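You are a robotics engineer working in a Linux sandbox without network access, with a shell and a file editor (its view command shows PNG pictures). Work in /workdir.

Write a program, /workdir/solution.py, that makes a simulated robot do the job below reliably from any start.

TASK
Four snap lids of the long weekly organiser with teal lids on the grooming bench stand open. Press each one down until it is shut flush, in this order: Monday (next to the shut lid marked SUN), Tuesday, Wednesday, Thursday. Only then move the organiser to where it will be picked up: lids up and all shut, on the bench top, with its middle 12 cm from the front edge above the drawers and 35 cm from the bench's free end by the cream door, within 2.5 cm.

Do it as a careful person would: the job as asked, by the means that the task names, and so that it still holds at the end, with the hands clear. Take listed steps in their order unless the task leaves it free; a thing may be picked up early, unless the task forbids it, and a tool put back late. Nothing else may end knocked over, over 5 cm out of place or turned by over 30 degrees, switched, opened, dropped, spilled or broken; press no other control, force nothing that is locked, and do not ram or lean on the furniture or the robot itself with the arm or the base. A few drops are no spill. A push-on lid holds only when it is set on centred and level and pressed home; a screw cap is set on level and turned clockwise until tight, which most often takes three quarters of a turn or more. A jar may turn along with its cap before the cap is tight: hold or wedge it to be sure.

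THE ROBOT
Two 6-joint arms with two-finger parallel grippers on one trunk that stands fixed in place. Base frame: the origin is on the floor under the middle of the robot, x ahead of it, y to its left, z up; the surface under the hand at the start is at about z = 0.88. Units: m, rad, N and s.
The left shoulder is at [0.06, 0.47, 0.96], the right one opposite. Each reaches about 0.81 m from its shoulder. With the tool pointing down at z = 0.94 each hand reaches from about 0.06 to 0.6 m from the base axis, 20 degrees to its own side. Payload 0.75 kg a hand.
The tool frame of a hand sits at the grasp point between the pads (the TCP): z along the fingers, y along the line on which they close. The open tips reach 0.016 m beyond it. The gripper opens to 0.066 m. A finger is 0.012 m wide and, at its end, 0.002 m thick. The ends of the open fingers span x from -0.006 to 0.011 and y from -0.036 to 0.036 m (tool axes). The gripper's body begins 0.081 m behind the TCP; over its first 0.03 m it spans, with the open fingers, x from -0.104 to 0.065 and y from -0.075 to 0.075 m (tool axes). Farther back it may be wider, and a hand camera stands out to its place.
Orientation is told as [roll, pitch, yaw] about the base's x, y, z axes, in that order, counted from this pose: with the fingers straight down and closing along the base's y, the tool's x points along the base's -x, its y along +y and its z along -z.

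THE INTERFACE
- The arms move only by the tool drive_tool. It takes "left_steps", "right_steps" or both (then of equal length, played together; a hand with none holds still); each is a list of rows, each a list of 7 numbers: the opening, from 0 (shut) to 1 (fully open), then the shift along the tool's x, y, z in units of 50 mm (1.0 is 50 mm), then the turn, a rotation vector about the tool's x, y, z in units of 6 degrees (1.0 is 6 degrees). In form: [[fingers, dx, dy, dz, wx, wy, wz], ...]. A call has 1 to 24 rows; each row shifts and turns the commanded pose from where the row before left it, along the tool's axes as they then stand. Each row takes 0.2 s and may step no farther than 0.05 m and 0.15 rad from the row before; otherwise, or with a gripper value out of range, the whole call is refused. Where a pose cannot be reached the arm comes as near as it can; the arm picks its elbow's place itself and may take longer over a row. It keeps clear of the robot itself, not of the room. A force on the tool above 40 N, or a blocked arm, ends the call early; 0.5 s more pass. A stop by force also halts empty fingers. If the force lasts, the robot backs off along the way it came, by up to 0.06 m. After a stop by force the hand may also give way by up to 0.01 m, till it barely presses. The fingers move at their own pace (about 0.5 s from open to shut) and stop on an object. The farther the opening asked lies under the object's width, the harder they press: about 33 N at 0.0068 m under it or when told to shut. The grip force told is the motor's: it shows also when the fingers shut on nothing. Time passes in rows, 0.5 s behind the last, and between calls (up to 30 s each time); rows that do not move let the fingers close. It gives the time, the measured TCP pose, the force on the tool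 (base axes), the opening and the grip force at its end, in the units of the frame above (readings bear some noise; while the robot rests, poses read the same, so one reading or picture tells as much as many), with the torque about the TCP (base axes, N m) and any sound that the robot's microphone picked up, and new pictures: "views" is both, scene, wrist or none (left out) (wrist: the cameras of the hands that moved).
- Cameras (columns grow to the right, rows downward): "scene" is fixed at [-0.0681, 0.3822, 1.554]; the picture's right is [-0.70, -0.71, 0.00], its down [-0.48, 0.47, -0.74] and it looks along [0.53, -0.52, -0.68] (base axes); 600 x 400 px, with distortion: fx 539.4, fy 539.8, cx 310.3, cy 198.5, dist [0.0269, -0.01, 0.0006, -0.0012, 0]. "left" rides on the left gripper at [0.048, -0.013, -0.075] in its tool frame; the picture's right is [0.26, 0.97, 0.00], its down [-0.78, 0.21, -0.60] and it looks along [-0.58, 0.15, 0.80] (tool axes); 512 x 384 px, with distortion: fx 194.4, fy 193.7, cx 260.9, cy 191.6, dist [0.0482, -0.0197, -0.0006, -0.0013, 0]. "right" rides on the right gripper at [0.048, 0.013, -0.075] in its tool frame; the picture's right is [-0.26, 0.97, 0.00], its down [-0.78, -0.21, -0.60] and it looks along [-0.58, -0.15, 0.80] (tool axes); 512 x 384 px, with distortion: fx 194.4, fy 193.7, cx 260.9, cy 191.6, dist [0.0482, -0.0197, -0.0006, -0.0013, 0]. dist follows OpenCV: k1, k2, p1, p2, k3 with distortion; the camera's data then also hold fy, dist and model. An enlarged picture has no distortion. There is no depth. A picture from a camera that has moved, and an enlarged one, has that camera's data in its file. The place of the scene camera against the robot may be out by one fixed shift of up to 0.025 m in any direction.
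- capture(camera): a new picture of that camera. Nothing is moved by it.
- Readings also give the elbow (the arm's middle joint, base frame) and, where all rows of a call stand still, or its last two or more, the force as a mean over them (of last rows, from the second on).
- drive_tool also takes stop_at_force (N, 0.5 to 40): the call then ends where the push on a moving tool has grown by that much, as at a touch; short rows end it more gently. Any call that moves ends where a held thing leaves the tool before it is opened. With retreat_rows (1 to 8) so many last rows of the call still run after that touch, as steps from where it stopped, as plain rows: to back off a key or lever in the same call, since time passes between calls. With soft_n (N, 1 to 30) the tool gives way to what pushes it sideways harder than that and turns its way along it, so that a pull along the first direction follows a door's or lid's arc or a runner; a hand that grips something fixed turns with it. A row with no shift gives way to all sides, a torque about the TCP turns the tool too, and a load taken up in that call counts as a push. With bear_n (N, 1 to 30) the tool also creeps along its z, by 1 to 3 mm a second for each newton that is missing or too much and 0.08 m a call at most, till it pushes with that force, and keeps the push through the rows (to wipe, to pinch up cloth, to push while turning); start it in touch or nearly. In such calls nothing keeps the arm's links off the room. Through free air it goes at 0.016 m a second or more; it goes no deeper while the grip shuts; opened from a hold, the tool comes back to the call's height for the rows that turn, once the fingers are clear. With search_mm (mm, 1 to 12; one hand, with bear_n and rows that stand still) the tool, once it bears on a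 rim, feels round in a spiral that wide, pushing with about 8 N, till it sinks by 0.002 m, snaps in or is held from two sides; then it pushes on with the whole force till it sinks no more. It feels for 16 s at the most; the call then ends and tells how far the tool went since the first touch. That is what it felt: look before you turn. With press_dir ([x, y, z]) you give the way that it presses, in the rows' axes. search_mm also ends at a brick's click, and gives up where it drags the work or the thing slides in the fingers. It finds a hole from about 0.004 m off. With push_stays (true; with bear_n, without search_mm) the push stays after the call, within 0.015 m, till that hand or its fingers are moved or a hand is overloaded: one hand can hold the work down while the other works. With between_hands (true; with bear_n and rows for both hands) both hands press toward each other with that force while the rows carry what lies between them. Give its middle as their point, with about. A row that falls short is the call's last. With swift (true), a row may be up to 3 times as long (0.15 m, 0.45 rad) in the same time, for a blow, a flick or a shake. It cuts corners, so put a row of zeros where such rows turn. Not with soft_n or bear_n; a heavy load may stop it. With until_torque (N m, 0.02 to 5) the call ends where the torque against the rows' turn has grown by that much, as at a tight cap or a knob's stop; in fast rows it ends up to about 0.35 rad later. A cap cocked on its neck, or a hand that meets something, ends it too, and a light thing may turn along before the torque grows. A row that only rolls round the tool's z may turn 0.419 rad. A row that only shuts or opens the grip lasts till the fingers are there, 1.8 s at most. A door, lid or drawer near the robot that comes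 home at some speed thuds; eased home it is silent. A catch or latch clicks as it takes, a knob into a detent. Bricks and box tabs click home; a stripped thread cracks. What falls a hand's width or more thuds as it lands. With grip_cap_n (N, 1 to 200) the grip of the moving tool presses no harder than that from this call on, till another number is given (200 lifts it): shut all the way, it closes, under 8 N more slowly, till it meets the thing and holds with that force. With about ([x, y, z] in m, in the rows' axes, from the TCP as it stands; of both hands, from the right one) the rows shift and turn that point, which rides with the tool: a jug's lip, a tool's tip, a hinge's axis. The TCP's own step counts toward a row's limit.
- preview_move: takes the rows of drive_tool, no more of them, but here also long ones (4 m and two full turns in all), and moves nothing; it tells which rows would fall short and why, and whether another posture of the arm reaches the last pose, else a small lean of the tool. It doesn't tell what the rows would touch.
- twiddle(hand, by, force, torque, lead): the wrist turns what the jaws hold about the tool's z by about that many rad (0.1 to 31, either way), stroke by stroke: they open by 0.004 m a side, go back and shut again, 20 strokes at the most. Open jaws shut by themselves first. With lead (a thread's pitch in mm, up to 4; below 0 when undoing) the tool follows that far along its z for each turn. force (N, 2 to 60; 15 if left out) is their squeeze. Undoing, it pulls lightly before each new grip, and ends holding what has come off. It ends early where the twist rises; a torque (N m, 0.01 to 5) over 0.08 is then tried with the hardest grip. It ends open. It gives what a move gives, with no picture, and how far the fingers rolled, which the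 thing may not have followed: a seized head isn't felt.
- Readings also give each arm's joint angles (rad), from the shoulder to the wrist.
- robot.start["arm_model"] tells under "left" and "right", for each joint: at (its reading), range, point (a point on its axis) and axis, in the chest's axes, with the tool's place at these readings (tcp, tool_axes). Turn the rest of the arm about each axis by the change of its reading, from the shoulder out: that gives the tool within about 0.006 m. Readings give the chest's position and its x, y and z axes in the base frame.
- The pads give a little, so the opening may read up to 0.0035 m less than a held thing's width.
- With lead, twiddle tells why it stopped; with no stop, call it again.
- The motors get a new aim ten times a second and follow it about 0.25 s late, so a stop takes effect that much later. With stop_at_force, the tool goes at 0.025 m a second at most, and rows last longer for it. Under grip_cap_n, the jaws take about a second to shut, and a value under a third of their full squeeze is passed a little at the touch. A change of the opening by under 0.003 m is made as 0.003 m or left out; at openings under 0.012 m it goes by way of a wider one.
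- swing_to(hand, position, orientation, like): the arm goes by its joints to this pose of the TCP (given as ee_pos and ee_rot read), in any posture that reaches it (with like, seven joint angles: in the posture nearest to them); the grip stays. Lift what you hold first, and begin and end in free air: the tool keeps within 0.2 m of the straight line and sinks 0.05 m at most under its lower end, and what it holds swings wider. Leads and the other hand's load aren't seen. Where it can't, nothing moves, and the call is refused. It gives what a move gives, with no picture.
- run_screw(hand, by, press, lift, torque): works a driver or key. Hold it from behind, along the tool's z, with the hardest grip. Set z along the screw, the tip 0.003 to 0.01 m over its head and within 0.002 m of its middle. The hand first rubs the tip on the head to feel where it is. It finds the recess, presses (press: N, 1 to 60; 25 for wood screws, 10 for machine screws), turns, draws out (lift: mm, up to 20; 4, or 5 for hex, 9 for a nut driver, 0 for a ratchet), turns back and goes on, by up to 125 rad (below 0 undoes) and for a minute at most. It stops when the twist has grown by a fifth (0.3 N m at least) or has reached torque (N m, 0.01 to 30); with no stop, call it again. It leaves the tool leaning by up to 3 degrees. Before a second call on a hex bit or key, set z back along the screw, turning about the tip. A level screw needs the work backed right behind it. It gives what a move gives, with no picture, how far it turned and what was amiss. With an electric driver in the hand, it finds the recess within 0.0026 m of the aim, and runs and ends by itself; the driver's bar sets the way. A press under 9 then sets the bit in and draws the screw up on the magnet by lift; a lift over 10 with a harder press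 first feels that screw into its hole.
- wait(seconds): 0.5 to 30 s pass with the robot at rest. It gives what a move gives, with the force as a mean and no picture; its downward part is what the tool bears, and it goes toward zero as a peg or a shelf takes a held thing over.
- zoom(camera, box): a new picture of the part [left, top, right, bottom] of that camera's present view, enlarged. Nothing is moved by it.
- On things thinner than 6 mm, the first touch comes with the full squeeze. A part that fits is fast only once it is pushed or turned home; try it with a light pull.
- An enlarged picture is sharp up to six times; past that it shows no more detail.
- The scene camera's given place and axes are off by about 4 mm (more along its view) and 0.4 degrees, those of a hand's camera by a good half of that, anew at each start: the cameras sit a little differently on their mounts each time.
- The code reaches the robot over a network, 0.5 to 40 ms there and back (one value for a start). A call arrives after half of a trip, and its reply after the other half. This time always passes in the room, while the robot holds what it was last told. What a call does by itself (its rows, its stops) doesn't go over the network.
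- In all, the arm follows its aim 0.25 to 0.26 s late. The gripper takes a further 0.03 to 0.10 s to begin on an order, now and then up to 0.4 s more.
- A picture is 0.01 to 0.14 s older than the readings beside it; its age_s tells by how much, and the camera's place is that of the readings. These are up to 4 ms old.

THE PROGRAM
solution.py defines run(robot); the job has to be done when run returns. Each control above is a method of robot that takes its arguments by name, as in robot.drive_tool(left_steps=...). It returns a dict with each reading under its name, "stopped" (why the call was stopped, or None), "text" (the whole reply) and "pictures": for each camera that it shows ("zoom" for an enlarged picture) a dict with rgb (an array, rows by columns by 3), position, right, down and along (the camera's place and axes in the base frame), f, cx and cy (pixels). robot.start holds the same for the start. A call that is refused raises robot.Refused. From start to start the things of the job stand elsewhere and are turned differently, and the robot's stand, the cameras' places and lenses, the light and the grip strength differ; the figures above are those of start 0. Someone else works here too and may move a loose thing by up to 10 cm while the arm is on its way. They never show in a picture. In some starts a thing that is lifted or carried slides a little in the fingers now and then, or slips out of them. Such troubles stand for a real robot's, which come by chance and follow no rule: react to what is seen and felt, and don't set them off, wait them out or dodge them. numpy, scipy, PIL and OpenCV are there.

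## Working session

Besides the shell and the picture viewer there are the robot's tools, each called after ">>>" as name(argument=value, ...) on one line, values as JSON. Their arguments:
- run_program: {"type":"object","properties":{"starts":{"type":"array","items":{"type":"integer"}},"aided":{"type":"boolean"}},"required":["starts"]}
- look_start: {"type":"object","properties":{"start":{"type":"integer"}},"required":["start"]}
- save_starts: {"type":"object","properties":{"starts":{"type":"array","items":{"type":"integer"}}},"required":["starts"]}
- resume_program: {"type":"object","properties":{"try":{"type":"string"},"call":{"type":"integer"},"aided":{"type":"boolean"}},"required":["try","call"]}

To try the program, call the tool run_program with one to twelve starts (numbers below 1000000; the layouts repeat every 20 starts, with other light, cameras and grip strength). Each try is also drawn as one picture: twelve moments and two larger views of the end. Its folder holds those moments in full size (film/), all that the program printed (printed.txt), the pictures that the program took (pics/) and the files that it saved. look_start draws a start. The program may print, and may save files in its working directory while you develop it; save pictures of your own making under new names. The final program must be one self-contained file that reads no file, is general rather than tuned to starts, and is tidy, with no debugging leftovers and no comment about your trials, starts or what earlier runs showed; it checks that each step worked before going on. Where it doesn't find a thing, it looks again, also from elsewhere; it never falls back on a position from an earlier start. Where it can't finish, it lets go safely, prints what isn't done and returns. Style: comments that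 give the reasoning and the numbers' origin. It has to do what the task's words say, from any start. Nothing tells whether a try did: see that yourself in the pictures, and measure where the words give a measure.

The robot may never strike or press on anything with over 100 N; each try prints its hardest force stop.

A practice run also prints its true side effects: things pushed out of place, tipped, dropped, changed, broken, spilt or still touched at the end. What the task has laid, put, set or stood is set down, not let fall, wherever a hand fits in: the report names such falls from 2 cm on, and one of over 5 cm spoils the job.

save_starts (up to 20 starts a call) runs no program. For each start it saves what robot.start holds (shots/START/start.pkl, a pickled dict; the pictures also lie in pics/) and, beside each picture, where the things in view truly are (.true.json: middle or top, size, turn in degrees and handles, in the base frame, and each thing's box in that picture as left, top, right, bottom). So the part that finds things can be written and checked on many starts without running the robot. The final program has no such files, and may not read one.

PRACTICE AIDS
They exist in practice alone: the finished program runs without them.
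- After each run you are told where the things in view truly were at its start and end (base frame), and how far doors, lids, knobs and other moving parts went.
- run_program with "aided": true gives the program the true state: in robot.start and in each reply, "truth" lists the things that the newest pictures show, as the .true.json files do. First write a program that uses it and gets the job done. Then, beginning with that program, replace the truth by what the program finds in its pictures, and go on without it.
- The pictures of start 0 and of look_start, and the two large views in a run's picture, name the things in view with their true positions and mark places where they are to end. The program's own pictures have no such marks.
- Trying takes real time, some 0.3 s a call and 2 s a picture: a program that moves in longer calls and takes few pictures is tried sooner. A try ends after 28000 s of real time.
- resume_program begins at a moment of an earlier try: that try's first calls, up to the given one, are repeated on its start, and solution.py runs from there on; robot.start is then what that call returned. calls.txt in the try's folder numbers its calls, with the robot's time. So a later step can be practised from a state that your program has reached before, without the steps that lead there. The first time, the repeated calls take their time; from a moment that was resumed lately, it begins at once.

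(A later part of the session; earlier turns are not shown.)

>>> run_program(starts=[13,14,15,16,17,18,19,28,29,24], aided=true)

```text
start 13: the program ran to its end; ended at 116 s after 82 calls; force stops 0; side effects: none; picture: runs/012_start13/film.png
truly, at the start (base frame, m): pill organiser monday lid middle [0.446, -0.051, 0.928], turned to 75.0 degrees (shut 0.0, open 120.0); pill organiser tuesday lid middle [0.446, -0.083, 0.928], turned to 75.0 degrees (shut 0.0, open 120.0); pill organiser wednesday lid middle [0.446, -0.115, 0.928], turned to 75.0 degrees (shut 0.0, open 120.0); pill organiser thursday lid middle [0.446, -0.147, 0.928], turned to 75.0 degrees (shut 0.0, open 120.0); pill organiser middle [0.429, -0.115, 0.891], turned -90.0 degrees; pill organiser saturday lid middle [0.426, -0.211, 0.904], turned to -0.0 degrees (shut 0.0, open 120.0); pill organiser sunday lid middle [0.426, -0.019, 0.904], turned to -0.0 degrees (shut 0.0, open 120.0); pill organiser friday lid middle [0.426, -0.179, 0.904], turned to -0.0 degrees (shut 0.0, open 120.0); white aa cell middle [0.55, -0.332, 0.887], turned -175.0 degrees; green aa cell middle [0.55, -0.358, 0.887], turned -178.0 degrees; white aa cell middle [0.55, -0.384, 0.887], turned 179.0 degrees; battery tester test button middle [0.556, -0.252, 0.899], slid to -0.0 (shut 0.0, open 0.003); green aa cell middle [0.55, -0.41, 0.887], turned 176.0 degrees; battery tester middle [0.58, -0.23, 0.894], turned -90.0 degrees; electric toothbrush button middle [0.603, -0.134, 0.978], slid to -0.0 (shut 0.0, open 0.003); toothbrush head middle [0.616, -0.134, 1.073], turned -90.0 degrees
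truly, at the end (base frame, m): pill organiser monday lid middle [0.364, -0.135, 0.904], turned to -0.0 degrees (shut 0.0, open 120.0); pill organiser tuesday lid middle [0.364, -0.167, 0.904], turned to -0.0 degrees (shut 0.0, open 120.0); pill organiser wednesday lid middle [0.364, -0.199, 0.904], turned to -0.0 degrees (shut 0.0, open 120.0); pill organiser thursday lid middle [0.364, -0.231, 0.904], turned to -0.0 degrees (shut 0.0, open 120.0); pill organiser middle [0.367, -0.199, 0.891], turned -90.0 degrees; pill organiser saturday lid middle [0.364, -0.295, 0.904], turned to -0.0 degrees (shut 0.0, open 120.0); pill organiser friday lid middle [0.364, -0.263, 0.904], turned to -0.0 degrees (shut 0.0, open 120.0); yellow wax tablet middle [0.55, -0.54, 0.886], turned 180.0 degrees; pink wax tablet middle [0.55, -0.59, 0.886], turned 180.0 degrees; green aa cell middle [0.55, -0.41, 0.887], turned 176.0 degrees; yellow wax tablet middle [0.55, -0.64, 0.886], turned 180.0 degrees; white aa cell middle [0.55, -0.384, 0.887], turned 179.0 degrees; green aa cell middle [0.55, -0.358, 0.887], turned -178.0 degrees; white aa cell middle [0.55, -0.332, 0.887], turned -175.0 degrees; gel pot cap middle [0.54, -0.75, 0.898], turned -90.0 degrees; red gel pot middle [0.54, -0.75, 0.89], turned -90.0 degrees
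truly, parts that move: pill organiser monday lid turns from 0 (shut) to 120 (open) degrees: 75 at the start, -0 to 75 on the way, -0 at the end; pill organiser tuesday lid turns from 0 (shut) to 120 (open) degrees: 75 at the start, -0 to 75 on the way, -0 at the end; pill organiser wednesday lid turns from 0 (shut) to 120 (open) degrees: 75 at the start, 0 to 75 on the way, -0 at the end; pill organiser thursday lid turns from 0 (shut) to 120 (open) degrees: 75 at the start, -0 to 75 on the way, -0 at the end; pill organiser saturday lid turns from 0 (shut) to 120 (open) degrees: -0 at the start, -0 to -0 on the way, -0 at the end; pill organiser sunday lid turns from 0 (shut) to 120 (open) degrees: -0 at the start, -0 to -0 on the way, -0 at the end; pill organiser friday lid turns from 0 (shut) to 120 (open) degrees: -0 at the start, -0 to -0 on the way, -0 at the end; battery tester test button slides from 0 (shut) to 3 (open) mm: -0 at the start, -0 to -0 on the way, -0 at the end
the organiser stands 5 mm from its place, all lids shut

start 14: the program ran to its end; ended at 180 s after 130 calls; force stops 0; side effects: none; picture: runs/012_start14/film.png
truly, at the start (base frame, m): pill organiser monday lid middle [0.422, 0.064, 0.928], turned to 75.0 degrees (shut 0.0, open 120.0); pill organiser tuesday lid middle [0.422, 0.032, 0.928], turned to 75.0 degrees (shut 0.0, open 120.0); pill organiser wednesday lid middle [0.422, 0.0, 0.928], turned to 75.0 degrees (shut 0.0, open 120.0); pill organiser thursday lid middle [0.422, -0.032, 0.928], turned to 75.0 degrees (shut 0.0, open 120.0); pill organiser middle [0.405, 0.0, 0.891], turned -90.0 degrees; pill organiser saturday lid middle [0.402, -0.096, 0.904], turned to -0.0 degrees (shut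 0.0, open 120.0); pill organiser friday lid middle [0.402, -0.064, 0.904], turned to -0.0 degrees (shut 0.0, open 120.0); pill organiser sunday lid middle [0.402, 0.096, 0.904], turned to -0.0 degrees (shut 0.0, open 120.0); battery tester test button middle [0.556, -0.202, 0.899], slid to -0.0 (shut 0.0, open 0.003); toothbrush head middle [0.616, -0.07, 1.073], turned -90.0 degrees; electric toothbrush button middle [0.603, -0.07, 0.978], slid to -0.0 (shut 0.0, open 0.003); dental drawer middle [0.445, -0.105, 0.752], slid to 0.0 (shut 0.0, open 0.39); battery tester middle [0.58, -0.18, 0.894], turned -90.0 degrees; white aa cell middle [0.55, -0.282, 0.887], turned -175.0 degrees; night guard middle [0.555, 0.016, 0.886], turned -160.0 degrees; electric toothbrush middle [0.62, -0.07, 0.966], turned -90.0 degrees
truly, at the end (base frame, m): pill organiser monday lid middle [0.368, -0.082, 0.904], turned to -0.0 degrees (shut 0.0, open 120.0); pill organiser tuesday lid middle [0.368, -0.114, 0.904], turned to -0.0 degrees (shut 0.0, open 120.0); pill organiser wednesday lid middle [0.368, -0.146, 0.904], turned to 0.0 degrees (shut 0.0, open 120.0); pill organiser thursday lid middle [0.368, -0.178, 0.904], turned to -0.0 degrees (shut 0.0, open 120.0); pill organiser middle [0.371, -0.146, 0.891], turned -90.0 degrees; pink wax tablet middle [0.55, -0.54, 0.886], turned 180.0 degrees; yellow wax tablet middle [0.55, -0.49, 0.886], turned 180.0 degrees; yellow wax tablet middle [0.55, -0.59, 0.886], turned 180.0 degrees; pill organiser saturday lid middle [0.369, -0.242, 0.904], turned to -0.0 degrees (shut 0.0, open 120.0); gel pot cap middle [0.54, -0.7, 0.898], turned -90.0 degrees; pill organiser friday lid middle [0.369, -0.21, 0.904], turned to -0.0 degrees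 (shut 0.0, open 120.0); green aa cell middle [0.55, -0.36, 0.887], turned 176.0 degrees; red gel pot middle [0.54, -0.7, 0.89], turned -90.0 degrees; white aa cell middle [0.55, -0.334, 0.887], turned 179.0 degrees; green aa cell middle [0.55, -0.308, 0.887], turned -178.0 degrees; wax warmer dial middle [0.648, -0.522, 0.916], turned to 0.0 degrees (shut 0.0, open 180.0)
truly, parts that move: pill organiser monday lid turns from 0 (shut) to 120 (open) degrees: 75 at the start, -0 to 75 on the way, -0 at the end; pill organiser tuesday lid turns from 0 (shut) to 120 (open) degrees: 75 at the start, -0 to 75 on the way, -0 at the end; pill organiser wednesday lid turns from 0 (shut) to 120 (open) degrees: 75 at the start, -0 to 75 on the way, 0 at the end; pill organiser thursday lid turns from 0 (shut) to 120 (open) degrees: 75 at the start, -0 to 75 on the way, -0 at the end; pill organiser saturday lid turns from 0 (shut) to 120 (open) degrees: -0 at the start, -0 to -0 on the way, -0 at the end; pill organiser friday lid turns from 0 (shut) to 120 (open) degrees: -0 at the start, -0 to -0 on the way, -0 at the end; pill organiser sunday lid turns from 0 (shut) to 120 (open) degrees: -0 at the start, -0 to -0 on the way, -0 at the end; battery tester test button slides from 0 (shut) to 3 (open) mm: -0 at the start, -0 to -0 on the way, -0 at the end
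the organiser stands 1 mm from its place, all lids shut

start 15: the program ran to its end; ended at 130 s after 94 calls; force stops 0; side effects: none; picture: runs/012_start15/film.png
truly, at the start (base frame, m): pill organiser monday lid middle [0.411, 0.056, 0.928], turned to 75.0 degrees (shut 0.0, open 120.0); pill organiser tuesday lid middle [0.411, 0.024, 0.928], turned to 75.0 degrees (shut 0.0, open 120.0); pill organiser wednesday lid middle [0.411, -0.008, 0.928], turned to 75.0 degrees (shut 0.0, open 120.0); pill organiser thursday lid middle [0.411, -0.04, 0.928], turned to 75.0 degrees (shut 0.0, open 120.0); pill organiser middle [0.394, -0.008, 0.891], turned -90.0 degrees; pill organiser saturday lid middle [0.391, -0.104, 0.904], turned to -0.0 degrees (shut 0.0, open 120.0); pill organiser friday lid middle [0.391, -0.072, 0.904], turned to -0.0 degrees (shut 0.0, open 120.0); pill organiser sunday lid middle [0.391, 0.088, 0.904], turned to -0.0 degrees (shut 0.0, open 120.0); battery tester test button middle [0.556, -0.152, 0.899], slid to -0.0 (shut 0.0, open 0.003); white aa cell middle [0.55, -0.232, 0.887], turned -175.0 degrees; battery tester middle [0.58, -0.13, 0.894], turned -90.0 degrees; green aa cell middle [0.55, -0.258, 0.887], turned -178.0 degrees; electric toothbrush button middle [0.603, -0.016, 0.978], slid to -0.0 (shut 0.0, open 0.003); toothbrush head middle [0.616, -0.016, 1.073], turned -90.0 degrees; tester bay spring middle [0.604, -0.105, 0.904], slid to -0.0 (shut 0.0, open 0.003); white aa cell middle [0.55, -0.284, 0.887], turned 179.0 degrees
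truly, at the end (base frame, m): pill organiser monday lid middle [0.373, -0.037, 0.904], turned to -0.0 degrees (shut 0.0, open 120.0); pill organiser tuesday lid middle [0.374, -0.069, 0.904], turned to -0.0 degrees (shut 0.0, open 120.0); pill organiser wednesday lid middle [0.375, -0.101, 0.904], turned to -0.0 degrees (shut 0.0, open 120.0); pill organiser thursday lid middle [0.376, -0.133, 0.904], turned to -0.0 degrees (shut 0.0, open 120.0); pill organiser middle [0.378, -0.101, 0.891], turned -88.0 degrees; yellow wax tablet middle [0.55, -0.54, 0.886], turned 180.0 degrees; pink wax tablet middle [0.55, -0.49, 0.886], turned 180.0 degrees; yellow wax tablet middle [0.55, -0.44, 0.886], turned 180.0 degrees; gel pot cap middle [0.54, -0.65, 0.898], turned -90.0 degrees; red gel pot middle [0.54, -0.65, 0.89], turned -90.0 degrees; pill organiser saturday lid middle [0.378, -0.197, 0.904], turned to -0.0 degrees (shut 0.0, open 120.0); green aa cell middle [0.55, -0.31, 0.887], turned 176.0 degrees; nails drawer middle [0.445, -0.663, 0.752], slid to 0.0 (shut 0.0, open 0.39); wax warmer dial middle [0.648, -0.472, 0.916], turned to 0.0 degrees (shut 0.0, open 180.0); white aa cell middle [0.55, -0.284, 0.887], turned 179.0 degrees; pill organiser friday lid middle [0.377, -0.165, 0.904], turned to -0.0 degrees (shut 0.0, open 120.0)
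truly, parts that move: pill organiser monday lid turns from 0 (shut) to 120 (open) degrees: 75 at the start, 0 to 75 on the way, -0 at the end; pill organiser tuesday lid turns from 0 (shut) to 120 (open) degrees: 75 at the start, -0 to 75 on the way, -0 at the end; pill organiser wednesday lid turns from 0 (shut) to 120 (open) degrees: 75 at the start, -0 to 75 on the way, -0 at the end; pill organiser thursday lid turns from 0 (shut) to 120 (open) degrees: 75 at the start, -0 to 75 on the way, -0 at the end; pill organiser saturday lid turns from 0 (shut) to 120 (open) degrees: -0 at the start, -0 to -0 on the way, -0 at the end; pill organiser friday lid turns from 0 (shut) to 120 (open) degrees: -0 at the start, -0 to -0 on the way, -0 at the end; pill organiser sunday lid turns from 0 (shut) to 120 (open) degrees: -0 at the start, -0 to -0 on the way, -0 at the end; battery tester test button slides from 0 (shut) to 3 (open) mm: -0 at the start, -0 to -0 on the way, -0 at the end
the organiser stands 7 mm from its place, all lids shut

start 16: the program ran to its end; ended at 117 s after 86 calls; force stops 0; side effects: none; picture: runs/012_start16/film.png
truly, at the start (base frame, m): pill organiser monday lid middle [0.466, -0.071, 0.928], turned to 75.0 degrees (shut 0.0, open 120.0); pill organiser tuesday lid middle [0.466, -0.103, 0.928], turned to 75.0 degrees (shut 0.0, open 120.0); pill organiser wednesday lid middle [0.466, -0.135, 0.928], turned to 75.0 degrees (shut 0.0, open 120.0); pill organiser thursday lid middle [0.466, -0.167, 0.928], turned to 75.0 degrees (shut 0.0, open 120.0); pill organiser middle [0.449, -0.135, 0.891], turned -90.0 degrees; pill organiser sunday lid middle [0.446, -0.039, 0.904], turned to -0.0 degrees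 (shut 0.0, open 120.0); pill organiser saturday lid middle [0.446, -0.231, 0.904], turned to -0.0 degrees (shut 0.0, open 120.0); pill organiser friday lid middle [0.446, -0.199, 0.904], turned to -0.0 degrees (shut 0.0, open 120.0); toothbrush head middle [0.666, -0.214, 1.073], turned -90.0 degrees; battery tester test button middle [0.606, -0.302, 0.899], slid to -0.0 (shut 0.0, open 0.003); electric toothbrush button middle [0.653, -0.214, 0.978], slid to -0.0 (shut 0.0, open 0.003); white aa cell middle [0.6, -0.382, 0.887], turned -175.0 degrees; green aa cell middle [0.6, -0.408, 0.887], turned -178.0 degrees; battery tester middle [0.63, -0.28, 0.894], turned -90.0 degrees; white aa cell middle [0.6, -0.434, 0.887], turned 179.0 degrees; electric toothbrush middle [0.67, -0.214, 0.966], turned -90.0 degrees
truly, at the end (base frame, m): pill organiser monday lid middle [0.425, -0.184, 0.904], turned to -0.0 degrees (shut 0.0, open 120.0); pill organiser tuesday lid middle [0.424, -0.216, 0.904], turned to -0.0 degrees (shut 0.0, open 120.0); pill organiser wednesday lid middle [0.424, -0.248, 0.904], turned to -0.0 degrees (shut 0.0, open 120.0); pill organiser thursday lid middle [0.424, -0.28, 0.904], turned to -0.0 degrees (shut 0.0, open 120.0); pill organiser middle [0.427, -0.248, 0.891], turned -91.0 degrees; pill organiser friday lid middle [0.423, -0.312, 0.904], turned to -0.0 degrees (shut 0.0, open 120.0); green aa cell middle [0.6, -0.46, 0.887], turned 176.0 degrees; yellow wax tablet middle [0.6, -0.59, 0.886], turned 180.0 degrees; white aa cell middle [0.6, -0.434, 0.887], turned 179.0 degrees; green aa cell middle [0.6, -0.408, 0.887], turned -178.0 degrees; pink wax tablet middle [0.6, -0.64, 0.886], turned 180.0 degrees; white aa cell middle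 [0.6, -0.382, 0.887], turned -175.0 degrees; yellow wax tablet middle [0.6, -0.69, 0.886], turned 180.0 degrees; battery tester test button middle [0.606, -0.302, 0.899], slid to -0.0 (shut 0.0, open 0.003); pill organiser sunday lid middle [0.425, -0.152, 0.904], turned to -0.0 degrees (shut 0.0, open 120.0)
truly, parts that move: pill organiser monday lid turns from 0 (shut) to 120 (open) degrees: 75 at the start, -0 to 75 on the way, -0 at the end; pill organiser tuesday lid turns from 0 (shut) to 120 (open) degrees: 75 at the start, -0 to 75 on the way, -0 at the end; pill organiser wednesday lid turns from 0 (shut) to 120 (open) degrees: 75 at the start, -0 to 75 on the way, -0 at the end; pill organiser thursday lid turns from 0 (shut) to 120 (open) degrees: 75 at the start, -0 to 75.1 on the way, -0 at the end; pill organiser sunday lid turns from 0 (shut) to 120 (open) degrees: -0 at the start, -0 to -0 on the way, -0 at the end; pill organiser saturday lid turns from 0 (shut) to 120 (open) degrees: -0 at the start, -0 to -0 on the way, -0 at the end; pill organiser friday lid turns from 0 (shut) to 120 (open) degrees: -0 at the start, -0 to -0 on the way, -0 at the end; battery tester test button slides from 0 (shut) to 3 (open) mm: -0 at the start, -0 to -0 on the way, -0 at the end
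the organiser stands 8 mm from its place, all lids shut

start 17: the program ran to its end; ended at 134 s after 98 calls; force stops 0; side effects: none; picture: runs/012_start17/film.png
truly, at the start (base frame, m): pill organiser monday lid middle [0.426, 0.023, 0.928], turned to 75.0 degrees (shut 0.0, open 120.0); pill organiser tuesday lid middle [0.426, -0.009, 0.928], turned to 75.0 degrees (shut 0.0, open 120.0); pill organiser wednesday lid middle [0.426, -0.041, 0.928], turned to 75.0 degrees (shut 0.0, open 120.0); pill organiser thursday lid middle [0.426, -0.073, 0.928], turned to 75.0 degrees (shut 0.0, open 120.0); pill organiser middle [0.409, -0.041, 0.891], turned -90.0 degrees; pill organiser saturday lid middle [0.406, -0.137, 0.904], turned to -0.0 degrees (shut 0.0, open 120.0); pill organiser friday lid middle [0.406, -0.105, 0.904], turned to -0.0 degrees (shut 0.0, open 120.0); pill organiser sunday lid middle [0.406, 0.055, 0.904], turned to -0.0 degrees (shut 0.0, open 120.0); battery tester test button middle [0.556, -0.202, 0.899], slid to -0.0 (shut 0.0, open 0.003); electric toothbrush button middle [0.603, -0.087, 0.978], slid to -0.0 (shut 0.0, open 0.003); toothbrush head middle [0.616, -0.087, 1.073], turned -90.0 degrees; white aa cell middle [0.55, -0.282, 0.887], turned -175.0 degrees; battery tester middle [0.58, -0.18, 0.894], turned -90.0 degrees; green aa cell middle [0.55, -0.308, 0.887], turned -178.0 degrees; electric toothbrush middle [0.62, -0.087, 0.966], turned -90.0 degrees; night guard middle [0.555, -0.001, 0.886], turned -160.0 degrees
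truly, at the end (base frame, m): pill organiser monday lid middle [0.365, -0.082, 0.904], turned to -0.0 degrees (shut 0.0, open 120.0); pill organiser tuesday lid middle [0.365, -0.114, 0.904], turned to -0.0 degrees (shut 0.0, open 120.0); pill organiser wednesday lid middle [0.365, -0.146, 0.904], turned to 0.0 degrees (shut 0.0, open 120.0); pill organiser thursday lid middle [0.366, -0.178, 0.904], turned to -0.0 degrees (shut 0.0, open 120.0); pill organiser middle [0.368, -0.146, 0.891], turned -90.0 degrees; pink wax tablet middle [0.55, -0.54, 0.886], turned 180.0 degrees; yellow wax tablet middle [0.55, -0.49, 0.886], turned 180.0 degrees; yellow wax tablet middle [0.55, -0.59, 0.886], turned 180.0 degrees; pill organiser saturday lid middle [0.366, -0.242, 0.904], turned to -0.0 degrees (shut 0.0, open 120.0); gel pot cap middle [0.54, -0.7, 0.898], turned -90.0 degrees; green aa cell middle [0.55, -0.36, 0.887], turned 176.0 degrees; pill organiser friday lid middle [0.366, -0.21, 0.904], turned to -0.0 degrees (shut 0.0, open 120.0); red gel pot middle [0.54, -0.7, 0.89], turned -90.0 degrees; white aa cell middle [0.55, -0.334, 0.887], turned 179.0 degrees; green aa cell middle [0.55, -0.308, 0.887], turned -178.0 degrees; wax warmer dial middle [0.648, -0.522, 0.916], turned to 0.0 degrees (shut 0.0, open 180.0)
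truly, parts that move: pill organiser monday lid turns from 0 (shut) to 120 (open) degrees: 75 at the start, -0 to 75 on the way, -0 at the end; pill organiser tuesday lid turns from 0 (shut) to 120 (open) degrees: 75 at the start, -0 to 75 on the way, -0 at the end; pill organiser wednesday lid turns from 0 (shut) to 120 (open) degrees: 75 at the start, -0 to 75 on the way, 0 at the end; pill organiser thursday lid turns from 0 (shut) to 120 (open) degrees: 75 at the start, 0 to 75 on the way, -0 at the end; pill organiser saturday lid turns from 0 (shut) to 120 (open) degrees: -0 at the start, -0 to -0 on the way, -0 at the end; pill organiser friday lid turns from 0 (shut) to 120 (open) degrees: -0 at the start, -0 to -0 on the way, -0 at the end; pill organiser sunday lid turns from 0 (shut) to 120 (open) degrees: -0 at the start, -0 to -0 on the way, -0 at the end; battery tester test button slides from 0 (shut) to 3 (open) mm: -0 at the start, -0 to -0 on the way, -0 at the end
the organiser stands 2 mm from its place, all lids shut

start 18: the program ran to its end; ended at 118 s after 86 calls; force stops 0; side effects: none; picture: runs/012_start18/film.png
truly, at the start (base frame, m): pill organiser monday lid middle [0.43, -0.036, 0.928], turned to 75.0 degrees (shut 0.0, open 120.0); pill organiser tuesday lid middle [0.43, -0.068, 0.928], turned to 75.0 degrees (shut 0.0, open 120.0); pill organiser wednesday lid middle [0.43, -0.1, 0.928], turned to 75.0 degrees (shut 0.0, open 120.0); pill organiser thursday lid middle [0.43, -0.132, 0.928], turned to 75.0 degrees (shut 0.0, open 120.0); pill organiser middle [0.413, -0.1, 0.891], turned -90.0 degrees; pill organiser sunday lid middle [0.41, -0.004, 0.904], turned to -0.0 degrees (shut 0.0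, open 120.0); pill organiser saturday lid middle [0.41, -0.196, 0.904], turned to -0.0 degrees (shut 0.0, open 120.0); pill organiser friday lid middle [0.41, -0.164, 0.904], turned to -0.0 degrees (shut 0.0, open 120.0); toothbrush head middle [0.616, -0.177, 1.073], turned -90.0 degrees; battery tester test button middle [0.556, -0.302, 0.899], slid to -0.0 (shut 0.0, open 0.003); electric toothbrush button middle [0.603, -0.177, 0.978], slid to -0.0 (shut 0.0, open 0.003); night guard middle [0.555, -0.091, 0.886], turned -160.0 degrees; white aa cell middle [0.55, -0.382, 0.887], turned -175.0 degrees; battery tester middle [0.58, -0.28, 0.894], turned -90.0 degrees; electric toothbrush middle [0.62, -0.177, 0.966], turned -90.0 degrees; green aa cell middle [0.55, -0.408, 0.887], turned -178.0 degrees
truly, at the end (base frame, m): pill organiser monday lid middle [0.361, -0.189, 0.904], turned to -0.0 degrees (shut 0.0, open 120.0); pill organiser tuesday lid middle [0.362, -0.221, 0.904], turned to -0.0 degrees (shut 0.0, open 120.0); pill organiser wednesday lid middle [0.362, -0.253, 0.904], turned to 0.0 degrees (shut 0.0, open 120.0); pill organiser thursday lid middle [0.362, -0.285, 0.904], turned to -0.0 degrees (shut 0.0, open 120.0); pill organiser middle [0.365, -0.253, 0.891], turned -90.0 degrees; pill organiser saturday lid middle [0.362, -0.349, 0.904], turned to -0.0 degrees (shut 0.0, open 120.0); pill organiser friday lid middle [0.362, -0.317, 0.904], turned to -0.0 degrees (shut 0.0, open 120.0); green aa cell middle [0.55, -0.46, 0.887], turned 176.0 degrees; yellow wax tablet middle [0.55, -0.59, 0.886], turned -180.0 degrees; white aa cell middle [0.55, -0.434, 0.887], turned 179.0 degrees; green aa cell middle [0.55, -0.408, 0.887], turned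 -178.0 degrees; pink wax tablet middle [0.55, -0.64, 0.886], turned -180.0 degrees; yellow wax tablet middle [0.55, -0.69, 0.886], turned -180.0 degrees; wax warmer dial middle [0.648, -0.622, 0.916], turned to 0.0 degrees (shut 0.0, open 180.0); pill organiser sunday lid middle [0.361, -0.157, 0.904], turned to -0.0 degrees (shut 0.0, open 120.0); battery tester middle [0.58, -0.28, 0.894], turned -90.0 degrees
truly, parts that move: pill organiser monday lid turns from 0 (shut) to 120 (open) degrees: 75 at the start, 0 to 75 on the way, -0 at the end; pill organiser tuesday lid turns from 0 (shut) to 120 (open) degrees: 75 at the start, -0 to 75 on the way, -0 at the end; pill organiser wednesday lid turns from 0 (shut) to 120 (open) degrees: 75 at the start, -0 to 75 on the way, 0 at the end; pill organiser thursday lid turns from 0 (shut) to 120 (open) degrees: 75 at the start, -0 to 75 on the way, -0 at the end; pill organiser sunday lid turns from 0 (shut) to 120 (open) degrees: -0 at the start, -0 to -0 on the way, -0 at the end; pill organiser saturday lid turns from 0 (shut) to 120 (open) degrees: -0 at the start, -0 to -0 on the way, -0 at the end; pill organiser friday lid turns from 0 (shut) to 120 (open) degrees: -0 at the start, -0 to -0 on the way, -0 at the end; battery tester test button slides from 0 (shut) to 3 (open) mm: -0 at the start, -0 to -0 on the way, -0 at the end
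the organiser stands 6 mm from its place, all lids shut

start 19: the program ran to its end; ended at 144 s after 100 calls; force stops 0; side effects: none; picture: runs/012_start19/film.png
truly, at the start (base frame, m): pill organiser monday lid middle [0.408, 0.059, 0.928], turned to 75.0 degrees (shut 0.0, open 120.0); pill organiser tuesday lid middle [0.408, 0.027, 0.928], turned to 75.0 degrees (shut 0.0, open 120.0); pill organiser wednesday lid middle [0.408, -0.005, 0.928], turned to 75.0 degrees (shut 0.0, open 120.0); pill organiser thursday lid middle [0.408, -0.037, 0.928], turned to 75.0 degrees (shut 0.0, open 120.0); pill organiser middle [0.391, -0.005, 0.891], turned -90.0 degrees; pill organiser sunday lid middle [0.388, 0.091, 0.904], turned to -0.0 degrees (shut 0.0, open 120.0); pill organiser saturday lid middle [0.388, -0.101, 0.904], turned to -0.0 degrees (shut 0.0, open 120.0); pill organiser friday lid middle [0.388, -0.069, 0.904], turned to -0.0 degrees (shut 0.0, open 120.0); toothbrush head middle [0.616, -0.084, 1.073], turned -90.0 degrees; battery tester test button middle [0.556, -0.202, 0.899], slid to -0.0 (shut 0.0, open 0.003); electric toothbrush button middle [0.603, -0.084, 0.978], slid to -0.0 (shut 0.0, open 0.003); white aa cell middle [0.55, -0.282, 0.887], turned -175.0 degrees; battery tester middle [0.58, -0.18, 0.894], turned -90.0 degrees; green aa cell middle [0.55, -0.308, 0.887], turned -178.0 degrees; electric toothbrush middle [0.62, -0.084, 0.966], turned -90.0 degrees; white aa cell middle [0.55, -0.334, 0.887], turned 179.0 degrees
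truly, at the end (base frame, m): pill organiser monday lid middle [0.371, -0.08, 0.904], turned to -0.0 degrees (shut 0.0, open 120.0); pill organiser tuesday lid middle [0.372, -0.112, 0.904], turned to -0.0 degrees (shut 0.0, open 120.0); pill organiser wednesday lid middle [0.372, -0.144, 0.904], turned to -0.0 degrees (shut 0.0, open 120.0); pill organiser thursday lid middle [0.373, -0.176, 0.904], turned to -0.0 degrees (shut 0.0, open 120.0); pill organiser middle [0.375, -0.144, 0.891], turned -89.0 degrees; pink wax tablet middle [0.55, -0.54, 0.886], turned -180.0 degrees; yellow wax tablet middle [0.55, -0.49, 0.886], turned -180.0 degrees; yellow wax tablet middle [0.55, -0.59, 0.886], turned -180.0 degrees; pill organiser saturday lid middle [0.374, -0.24, 0.904], turned to -0.0 degrees (shut 0.0, open 120.0); gel pot cap middle [0.54, -0.7, 0.898], turned -90.0 degrees; green aa cell middle [0.55, -0.36, 0.887], turned 176.0 degrees; pill organiser friday lid middle [0.373, -0.208, 0.904], turned to -0.0 degrees (shut 0.0, open 120.0); red gel pot middle [0.54, -0.7, 0.89], turned -90.0 degrees; white aa cell middle [0.55, -0.334, 0.887], turned 179.0 degrees; green aa cell middle [0.55, -0.308, 0.887], turned -178.0 degrees; wax warmer dial middle [0.648, -0.522, 0.916], turned to 0.0 degrees (shut 0.0, open 180.0)
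truly, parts that move: pill organiser monday lid turns from 0 (shut) to 120 (open) degrees: 75 at the start, -0 to 75 on the way, -0 at the end; pill organiser tuesday lid turns from 0 (shut) to 120 (open) degrees: 75 at the start, 0 to 75 on the way, -0 at the end; pill organiser wednesday lid turns from 0 (shut) to 120 (open) degrees: 75 at the start, -0 to 75 on the way, -0 at the end; pill organiser thursday lid turns from 0 (shut) to 120 (open) degrees: 75 at the start, -0 to 75 on the way, -0 at the end; pill organiser sunday lid turns from 0 (shut) to 120 (open) degrees: -0 at the start, -0 to -0 on the way, -0 at the end; pill organiser saturday lid turns from 0 (shut) to 120 (open) degrees: -0 at the start, -0 to -0 on the way, -0 at the end; pill organiser friday lid turns from 0 (shut) to 120 (open) degrees: -0 at the start, -0 to -0 on the way, -0 at the end; battery tester test button slides from 0 (shut) to 3 (open) mm: -0 at the start, -0 to -0 on the way, -0 at the end
the organiser stands 9 mm from its place, all lids shut

start 28: the program ran to its end; ended at 223 s after 169 calls; force stops 1, the hardest at 42 N; side effects: none; picture: runs/012_start28/film.png
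truly, at the start (base frame, m): pill organiser monday lid middle [0.439, 0.032, 0.928], turned to 75.0 degrees (shut 0.0, open 120.0); pill organiser tuesday lid middle [0.439, 0.0, 0.928], turned to 75.0 degrees (shut 0.0, open 120.0); pill organiser wednesday lid middle [0.439, -0.032, 0.928], turned to 75.0 degrees (shut 0.0, open 120.0); pill organiser thursday lid middle [0.439, -0.064, 0.928], turned to 75.0 degrees (shut 0.0, open 120.0); pill organiser middle [0.422, -0.032, 0.891], turned -90.0 degrees; pill organiser saturday lid middle [0.419, -0.128, 0.904], turned to -0.0 degrees (shut 0.0, open 120.0); pill organiser friday lid middle [0.419, -0.096, 0.904], turned to -0.0 degrees (shut 0.0, open 120.0); pill organiser sunday lid middle [0.419, 0.064, 0.904], turned to -0.0 degrees (shut 0.0, open 120.0); toothbrush head middle [0.616, -0.116, 1.073], turned -90.0 degrees; electric toothbrush button middle [0.603, -0.116, 0.978], slid to -0.0 (shut 0.0, open 0.003); night guard middle [0.555, -0.03, 0.886], turned -160.0 degrees; battery tester test button middle [0.556, -0.252, 0.899], slid to -0.0 (shut 0.0, open 0.003); electric toothbrush middle [0.62, -0.116, 0.966], turned -90.0 degrees; dental drawer middle [0.445, -0.154, 0.752], slid to 0.0 (shut 0.0, open 0.39); battery tester middle [0.58, -0.23, 0.894], turned -90.0 degrees; white aa cell middle [0.55, -0.332, 0.887], turned -175.0 degrees
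truly, at the end (base frame, m): pill organiser monday lid middle [0.37, -0.146, 0.904], turned to -0.0 degrees (shut 0.0, open 120.0); pill organiser tuesday lid middle [0.37, -0.178, 0.904], turned to -0.0 degrees (shut 0.0, open 120.0); pill organiser wednesday lid middle [0.37, -0.21, 0.904], turned to -0.0 degrees (shut 0.0, open 120.0); pill organiser thursday lid middle [0.37, -0.242, 0.904], turned to -0.0 degrees (shut 0.0, open 120.0); pill organiser middle [0.373, -0.21, 0.891], turned -90.0 degrees; pill organiser saturday lid middle [0.369, -0.306, 0.904], turned to -0.0 degrees (shut 0.0, open 120.0); pill organiser friday lid middle [0.37, -0.274, 0.904], turned to -0.0 degrees (shut 0.0, open 120.0); yellow wax tablet middle [0.55, -0.54, 0.886], turned -180.0 degrees; pink wax tablet middle [0.55, -0.59, 0.886], turned -180.0 degrees; green aa cell middle [0.55, -0.41, 0.887], turned 176.0 degrees; yellow wax tablet middle [0.55, -0.64, 0.886], turned -180.0 degrees; white aa cell middle [0.55, -0.384, 0.887], turned 179.0 degrees; green aa cell middle [0.55, -0.358, 0.887], turned -178.0 degrees; white aa cell middle [0.55, -0.332, 0.887], turned -175.0 degrees; gel pot cap middle [0.54, -0.75, 0.898], turned -90.0 degrees; red gel pot middle [0.54, -0.75, 0.89], turned -90.0 degrees
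truly, parts that move: pill organiser monday lid turns from 0 (shut) to 120 (open) degrees: 75 at the start, -0 to 75 on the way, -0 at the end; pill organiser tuesday lid turns from 0 (shut) to 120 (open) degrees: 75 at the start, -0 to 75 on the way, -0 at the end; pill organiser wednesday lid turns from 0 (shut) to 120 (open) degrees: 75 at the start, -0 to 75 on the way, -0 at the end; pill organiser thursday lid turns from 0 (shut) to 120 (open) degrees: 75 at the start, -0 to 75 on the way, -0 at the end; pill organiser saturday lid turns from 0 (shut) to 120 (open) degrees: -0 at the start, -0 to -0 on the way, -0 at the end; pill organiser friday lid turns from 0 (shut) to 120 (open) degrees: -0 at the start, -0 to -0 on the way, -0 at the end; pill organiser sunday lid turns from 0 (shut) to 120 (open) degrees: -0 at the start, -0 to -0 on the way, -0 at the end; electric toothbrush button slides from 0 (shut) to 3 (open) mm: -0 at the start, -0 to -0 on the way, -0 at the end
the organiser stands 12 mm from its place, all lids shut

start 29: the program ran to its end; ended at 114 s after 86 calls; force stops 0; side effects: none; picture: runs/012_start29/film.png
truly, at the start (base frame, m): pill organiser monday lid middle [0.443, -0.11, 0.928], turned to 75.0 degrees (shut 0.0, open 120.0); pill organiser tuesday lid middle [0.443, -0.142, 0.928], turned to 75.0 degrees (shut 0.0, open 120.0); pill organiser wednesday lid middle [0.443, -0.174, 0.928], turned to 75.0 degrees (shut 0.0, open 120.0); pill organiser thursday lid middle [0.443, -0.206, 0.928], turned to 75.0 degrees (shut 0.0, open 120.0); pill organiser middle [0.426, -0.174, 0.891], turned -90.0 degrees; pill organiser saturday lid middle [0.423, -0.27, 0.904], turned to -0.0 degrees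 (shut 0.0, open 120.0); pill organiser friday lid middle [0.423, -0.238, 0.904], turned to -0.0 degrees (shut 0.0, open 120.0); white aa cell middle [0.55, -0.382, 0.887], turned -175.0 degrees; green aa cell middle [0.55, -0.408, 0.887], turned -178.0 degrees; white aa cell middle [0.55, -0.434, 0.887], turned 179.0 degrees; battery tester test button middle [0.556, -0.302, 0.899], slid to -0.0 (shut 0.0, open 0.003); green aa cell middle [0.55, -0.46, 0.887], turned 176.0 degrees; toothbrush head middle [0.616, -0.206, 1.073], turned -90.0 degrees; battery tester middle [0.58, -0.28, 0.894], turned -90.0 degrees; electric toothbrush button middle [0.603, -0.206, 0.978], slid to -0.0 (shut 0.0, open 0.003); electric toothbrush middle [0.62, -0.206, 0.966], turned -90.0 degrees
truly, at the end (base frame, m): pill organiser monday lid middle [0.362, -0.181, 0.904], turned to -0.0 degrees (shut 0.0, open 120.0); pill organiser tuesday lid middle [0.363, -0.213, 0.904], turned to -0.0 degrees (shut 0.0, open 120.0); pill organiser wednesday lid middle [0.363, -0.245, 0.904], turned to -0.0 degrees (shut 0.0, open 120.0); pill organiser thursday lid middle [0.364, -0.277, 0.904], turned to -0.0 degrees (shut 0.0, open 120.0); pill organiser middle [0.366, -0.245, 0.891], turned -89.0 degrees; pill organiser saturday lid middle [0.365, -0.341, 0.904], turned to -0.0 degrees (shut 0.0, open 120.0); pill organiser friday lid middle [0.364, -0.309, 0.904], turned to -0.0 degrees (shut 0.0, open 120.0); green aa cell middle [0.55, -0.46, 0.887], turned 176.0 degrees; yellow wax tablet middle [0.55, -0.59, 0.886], turned -180.0 degrees; white aa cell middle [0.55, -0.434, 0.887], turned 179.0 degrees; green aa cell middle [0.55, -0.408, 0.887], turned -178.0 degrees; pink wax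 tablet middle [0.55, -0.64, 0.886], turned -180.0 degrees; white aa cell middle [0.55, -0.382, 0.887], turned -175.0 degrees; yellow wax tablet middle [0.55, -0.69, 0.886], turned -180.0 degrees; battery tester test button middle [0.556, -0.302, 0.899], slid to -0.0 (shut 0.0, open 0.003); wax warmer dial middle [0.648, -0.622, 0.916], turned to 0.0 degrees (shut 0.0, open 180.0)
truly, parts that move: pill organiser monday lid turns from 0 (shut) to 120 (open) degrees: 75 at the start, -0 to 75 on the way, -0 at the end; pill organiser tuesday lid turns from 0 (shut) to 120 (open) degrees: 75 at the start, -0 to 75 on the way, -0 at the end; pill organiser wednesday lid turns from 0 (shut) to 120 (open) degrees: 75 at the start, 0 to 75 on the way, -0 at the end; pill organiser thursday lid turns from 0 (shut) to 120 (open) degrees: 75 at the start, -0 to 75 on the way, -0 at the end; pill organiser saturday lid turns from 0 (shut) to 120 (open) degrees: -0 at the start, -0 to -0 on the way, -0 at the end; pill organiser friday lid turns from 0 (shut) to 120 (open) degrees: -0 at the start, -0 to -0 on the way, -0 at the end; battery tester test button slides from 0 (shut) to 3 (open) mm: -0 at the start, -0 to -0 on the way, -0 at the end; electric toothbrush button slides from 0 (shut) to 3 (open) mm: -0 at the start, -0 to -0 on the way, -0 at the end
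the organiser stands 6 mm from its place, all lids shut

start 24: the program ran to its end; ended at 138 s after 102 calls; force stops 0; side effects: none; picture: runs/012_start24/film.png
truly, at the start (base frame, m): pill organiser monday lid middle [0.428, 0.033, 0.928], turned to 75.0 degrees (shut 0.0, open 120.0); pill organiser tuesday lid middle [0.428, 0.001, 0.928], turned to 75.0 degrees (shut 0.0, open 120.0); pill organiser wednesday lid middle [0.428, -0.031, 0.928], turned to 75.0 degrees (shut 0.0, open 120.0); pill organiser thursday lid middle [0.428, -0.063, 0.928], turned to 75.0 degrees (shut 0.0, open 120.0); pill organiser middle [0.411, -0.031, 0.891], turned -90.0 degrees; pill organiser saturday lid middle [0.408, -0.127, 0.904], turned to -0.0 degrees (shut 0.0, open 120.0); pill organiser friday lid middle [0.408, -0.095, 0.904], turned to -0.0 degrees (shut 0.0, open 120.0); battery tester test button middle [0.556, -0.202, 0.899], slid to -0.0 (shut 0.0, open 0.003); pill organiser sunday lid middle [0.408, 0.065, 0.904], turned to -0.0 degrees (shut 0.0, open 120.0); toothbrush head middle [0.616, -0.068, 1.073], turned -90.0 degrees; white aa cell middle [0.55, -0.282, 0.887], turned -175.0 degrees; electric toothbrush button middle [0.603, -0.068, 0.978], slid to -0.0 (shut 0.0, open 0.003); green aa cell middle [0.55, -0.308, 0.887], turned -178.0 degrees; battery tester middle [0.58, -0.18, 0.894], turned -90.0 degrees; white aa cell middle [0.55, -0.334, 0.887], turned 179.0 degrees; electric toothbrush middle [0.62, -0.068, 0.966], turned -90.0 degrees
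truly, at the end (base frame, m): pill organiser monday lid middle [0.364, -0.083, 0.904], turned to -0.0 degrees (shut 0.0, open 120.0); pill organiser tuesday lid middle [0.364, -0.115, 0.904], turned to -0.0 degrees (shut 0.0, open 120.0); pill organiser wednesday lid middle [0.364, -0.147, 0.904], turned to -0.0 degrees (shut 0.0, open 120.0); pill organiser thursday lid middle [0.364, -0.179, 0.904], turned to -0.0 degrees (shut 0.0, open 120.0); pill organiser middle [0.367, -0.147, 0.891], turned -90.0 degrees; grooming bench top [0.55, -1.018, 0.88], turned 180.0 degrees; pink wax tablet middle [0.55, -0.54, 0.886], turned 180.0 degrees; yellow wax tablet middle [0.55, -0.49, 0.886], turned 180.0 degrees; pill organiser saturday lid middle [0.363, -0.243, 0.904], turned to -0.0 degrees (shut 0.0, open 120.0); yellow wax tablet middle [0.55, -0.59, 0.886], turned 180.0 degrees; gel pot cap middle [0.54, -0.7, 0.898], turned -90.0 degrees; pill organiser friday lid middle [0.364, -0.211, 0.904], turned to -0.0 degrees (shut 0.0, open 120.0); green aa cell middle [0.55, -0.36, 0.887], turned 176.0 degrees; red gel pot middle [0.54, -0.7, 0.89], turned -90.0 degrees; white aa cell middle [0.55, -0.334, 0.887], turned 179.0 degrees; green aa cell middle [0.55, -0.308, 0.887], turned -178.0 degrees
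truly, parts that move: pill organiser monday lid turns from 0 (shut) to 120 (open) degrees: 75 at the start, -0 to 75 on the way, -0 at the end; pill organiser tuesday lid turns from 0 (shut) to 120 (open) degrees: 75 at the start, -0 to 75 on the way, -0 at the end; pill organiser wednesday lid turns from 0 (shut) to 120 (open) degrees: 75 at the start, -0 to 75.1 on the way, -0 at the end; pill organiser thursday lid turns from 0 (shut) to 120 (open) degrees: 75 at the start, 0 to 75.4 on the way, -0 at the end; pill organiser saturday lid turns from 0 (shut) to 120 (open) degrees: -0 at the start, -0 to -0 on the way, -0 at the end; pill organiser friday lid turns from 0 (shut) to 120 (open) degrees: -0 at the start, -0 to -0 on the way, -0 at the end; battery tester test button slides from 0 (shut) to 3 (open) mm: -0 at the start, -0 to -0 on the way, -0 at the end; pill organiser sunday lid turns from 0 (shut) to 120 (open) degrees: -0 at the start, -0 to -0 on the way, -0 at the end
the organiser stands 11 mm from its place, all lids shut
```

```bash
cd /workdir && python summ.py 012
```

```text
13 end [-3.  1.]  0.0 [ surveyerr [[-4.0, 1.0], [0.0, -3.0]] press ['4/22', '1/16', '0/12', '0/13'] moved [[-60.0, -86.0, '0']] FAIL 0 SEARCH 0 nocorner 0 looks 14
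14 end [1. 4.]  0.0 [ surveyerr [[1.0, 5.0], [1.0, 2.0], [0.0, 3.0]] press ['2/16', '4/19', '2/12', '11/25'] moved [[-34.0, -124.0, '0']] FAIL 0 SEARCH 0 nocorner 0 looks 19
15 end [ 8. -1.]  2.0 [ surveyerr [[8.0, -1.0], [1.0, -0.0]] press ['2/17', '2/18', '5/20', '3/20'] moved [[-20.0, -92.0, '2']] FAIL 0 SEARCH 0 nocorner 0 looks 15
16 end [7. 2.]  -1.0  surveyerr [[4.0, 3.0], [-0.0, 5.0]] press ['2/16', '2/15', '2/17', '2/20'] moved [[-24.0, -117.0, '-1']] FAIL 0 SEARCH 0 nocorner 0 looks 14
17 end [-2.  4.]  0.0 [ surveyerr [[-2.0, 6.0], [0.0, 4.0]] press ['5/23', '6/21', '1/15', '0/12'] moved [[-41.0, -100.0, '0']] FAIL 0 SEARCH 0 nocorner 0 looks 16
18 end [-5. -3.]  0.0 [ surveyerr [[-4.0, 0.0], [0.0, -1.0]] press ['2/14', '1/14', '4/25', '2/21'] moved [[-51.0, -155.0, '0']] FAIL 0 SEARCH 0 nocorner 0 looks 14
19 end [5. 6.]  1.0 [ surveyerr [[2.0, 2.0], [0.0, -2.0]] press ['4/24', '4/24', '2/17', '2/15'] moved [[-20.0, -132.0, '1']] FAIL 0 SEARCH 1 nocorner 0 looks 15
24 end [-3.  3.]  0.0 [ surveyerr [[-5.0, 1.0], [0.0, -7.0]] press ['3/22', '12/24', '7/26', '1/12'] moved [[-51.0, -110.0, '0']] FAIL 0 SEARCH 0 nocorner 0 looks 14
28 end [  3. -10.]  0.0 [ surveyerr [[5.0, -0.0], [-3.0, -14.0], [-0.0, 1.0]] press ['6/27', '5/10', '3/16', '4/22', '7/1X', '6/37X'] moved [[-51.0, -161.0, '1']] FAIL 0 SEARCH 1 nocorner 0 looks 24
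      ! 191.8 stopped in row 1 (right hand): the force on the tool passed its limit at 42 N (the readings are from after the stop); the commanded pose is now the measured one ['stops so far: 1, the hardest at 42 N', 'stopped i
      ! 193.6 None ['stops so far: 1, the hardest at 42 N'] [  0.4  -0.7 -10.1]
      ! 194.5 None ['stops so far: 1, the hardest at 42 N'] [  1.   -0.5 -10.6]
      ! 195.2 None ['stops so far: 1, the hardest at 42 N'] [ 0.9 -0.7 -9.1]
      ! 196.4 None ['stops so far: 1, the hardest at 42 N'] [-1.   2.9  7.1]
      ! 197.1 None ['stops so far: 1, the hardest at 42 N'] [-0.2  3.7  7.1]
      ! 198.7 None ['stops so far: 1, the hardest at 42 N'] [1.9 2.  7.6]
      ! 199.6 None ['stops so far: 1, the hardest at 42 N'] [2.  1.8 7.5]
      ! 200.9 None ['stops so far: 1, the hardest at 42 N'] [0.4 1.  9. ]
      ! 201.7 None ['stops so far: 1, the hardest at 42 N'] [ 0.8  1.  13.9]
      ! 202.4 None ['stops so far: 1, the hardest at 42 N'] [ 2.1  5.1 20. ]
      ! 203.1 None ['stops so far: 1, the hardest at 42 N'] [ 3.3  7.9 23.5]
      ! 203.8 None ['stops so far: 1, the hardest at 42 N'] [ 3.2  7.  28.2]
      ! 204.6 None ['stops so far: 1, the hardest at 42 N'] [ 1.7  7.9 31. ]
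      ! 205.3 None ['stops so far: 1, the hardest at 42 N'] [ 0.2  7.1 36.8]
      ! 207.2 None ['stops so far: 1, the hardest at 42 N'] [  0.2   0.3 -10.1]
      ! 208.0 None ['stops so far: 1, the hardest at 42 N'] [ 0.9 -1.1 -9.9]
      ! 208.7 None ['stops so far: 1, the hardest at 42 N'] [  1.4   0.1 -10.6]
      ! 214.2 None ['stops so far: 1, the hardest at 42 N'] [-0.4  1.2 -9.1]
      ! 215.2 None ['stops so far: 1, the hardest at 42 N'] [ 1.3  1.9 -6.6]
      ! 215.9 None ['stops so far: 1, the hardest at 42 N'] [13.9  8.5  6.5]
      ! 216.6 None ['stops so far: 1, the hardest at 42 N'] [13.3  9.   5.3]
      ! 222.0 None ['stops so far: 1, the hardest at 42 N'] [12.8 -1.7  7. ]
      ! 222.7 None ['stops so far: 1, the hardest at 42 N'] [11.6 -4.3  9.8]
29 end [-4.  5.]  1.0 [ surveyerr [[-3.0, 4.0], [0.0, 1.0]] press ['2/14', '3/21', '3/22', '2/20'] moved [[-65.0, -77.0, '1']] FAIL 0 SEARCH 0 nocorner 0 looks 14
```

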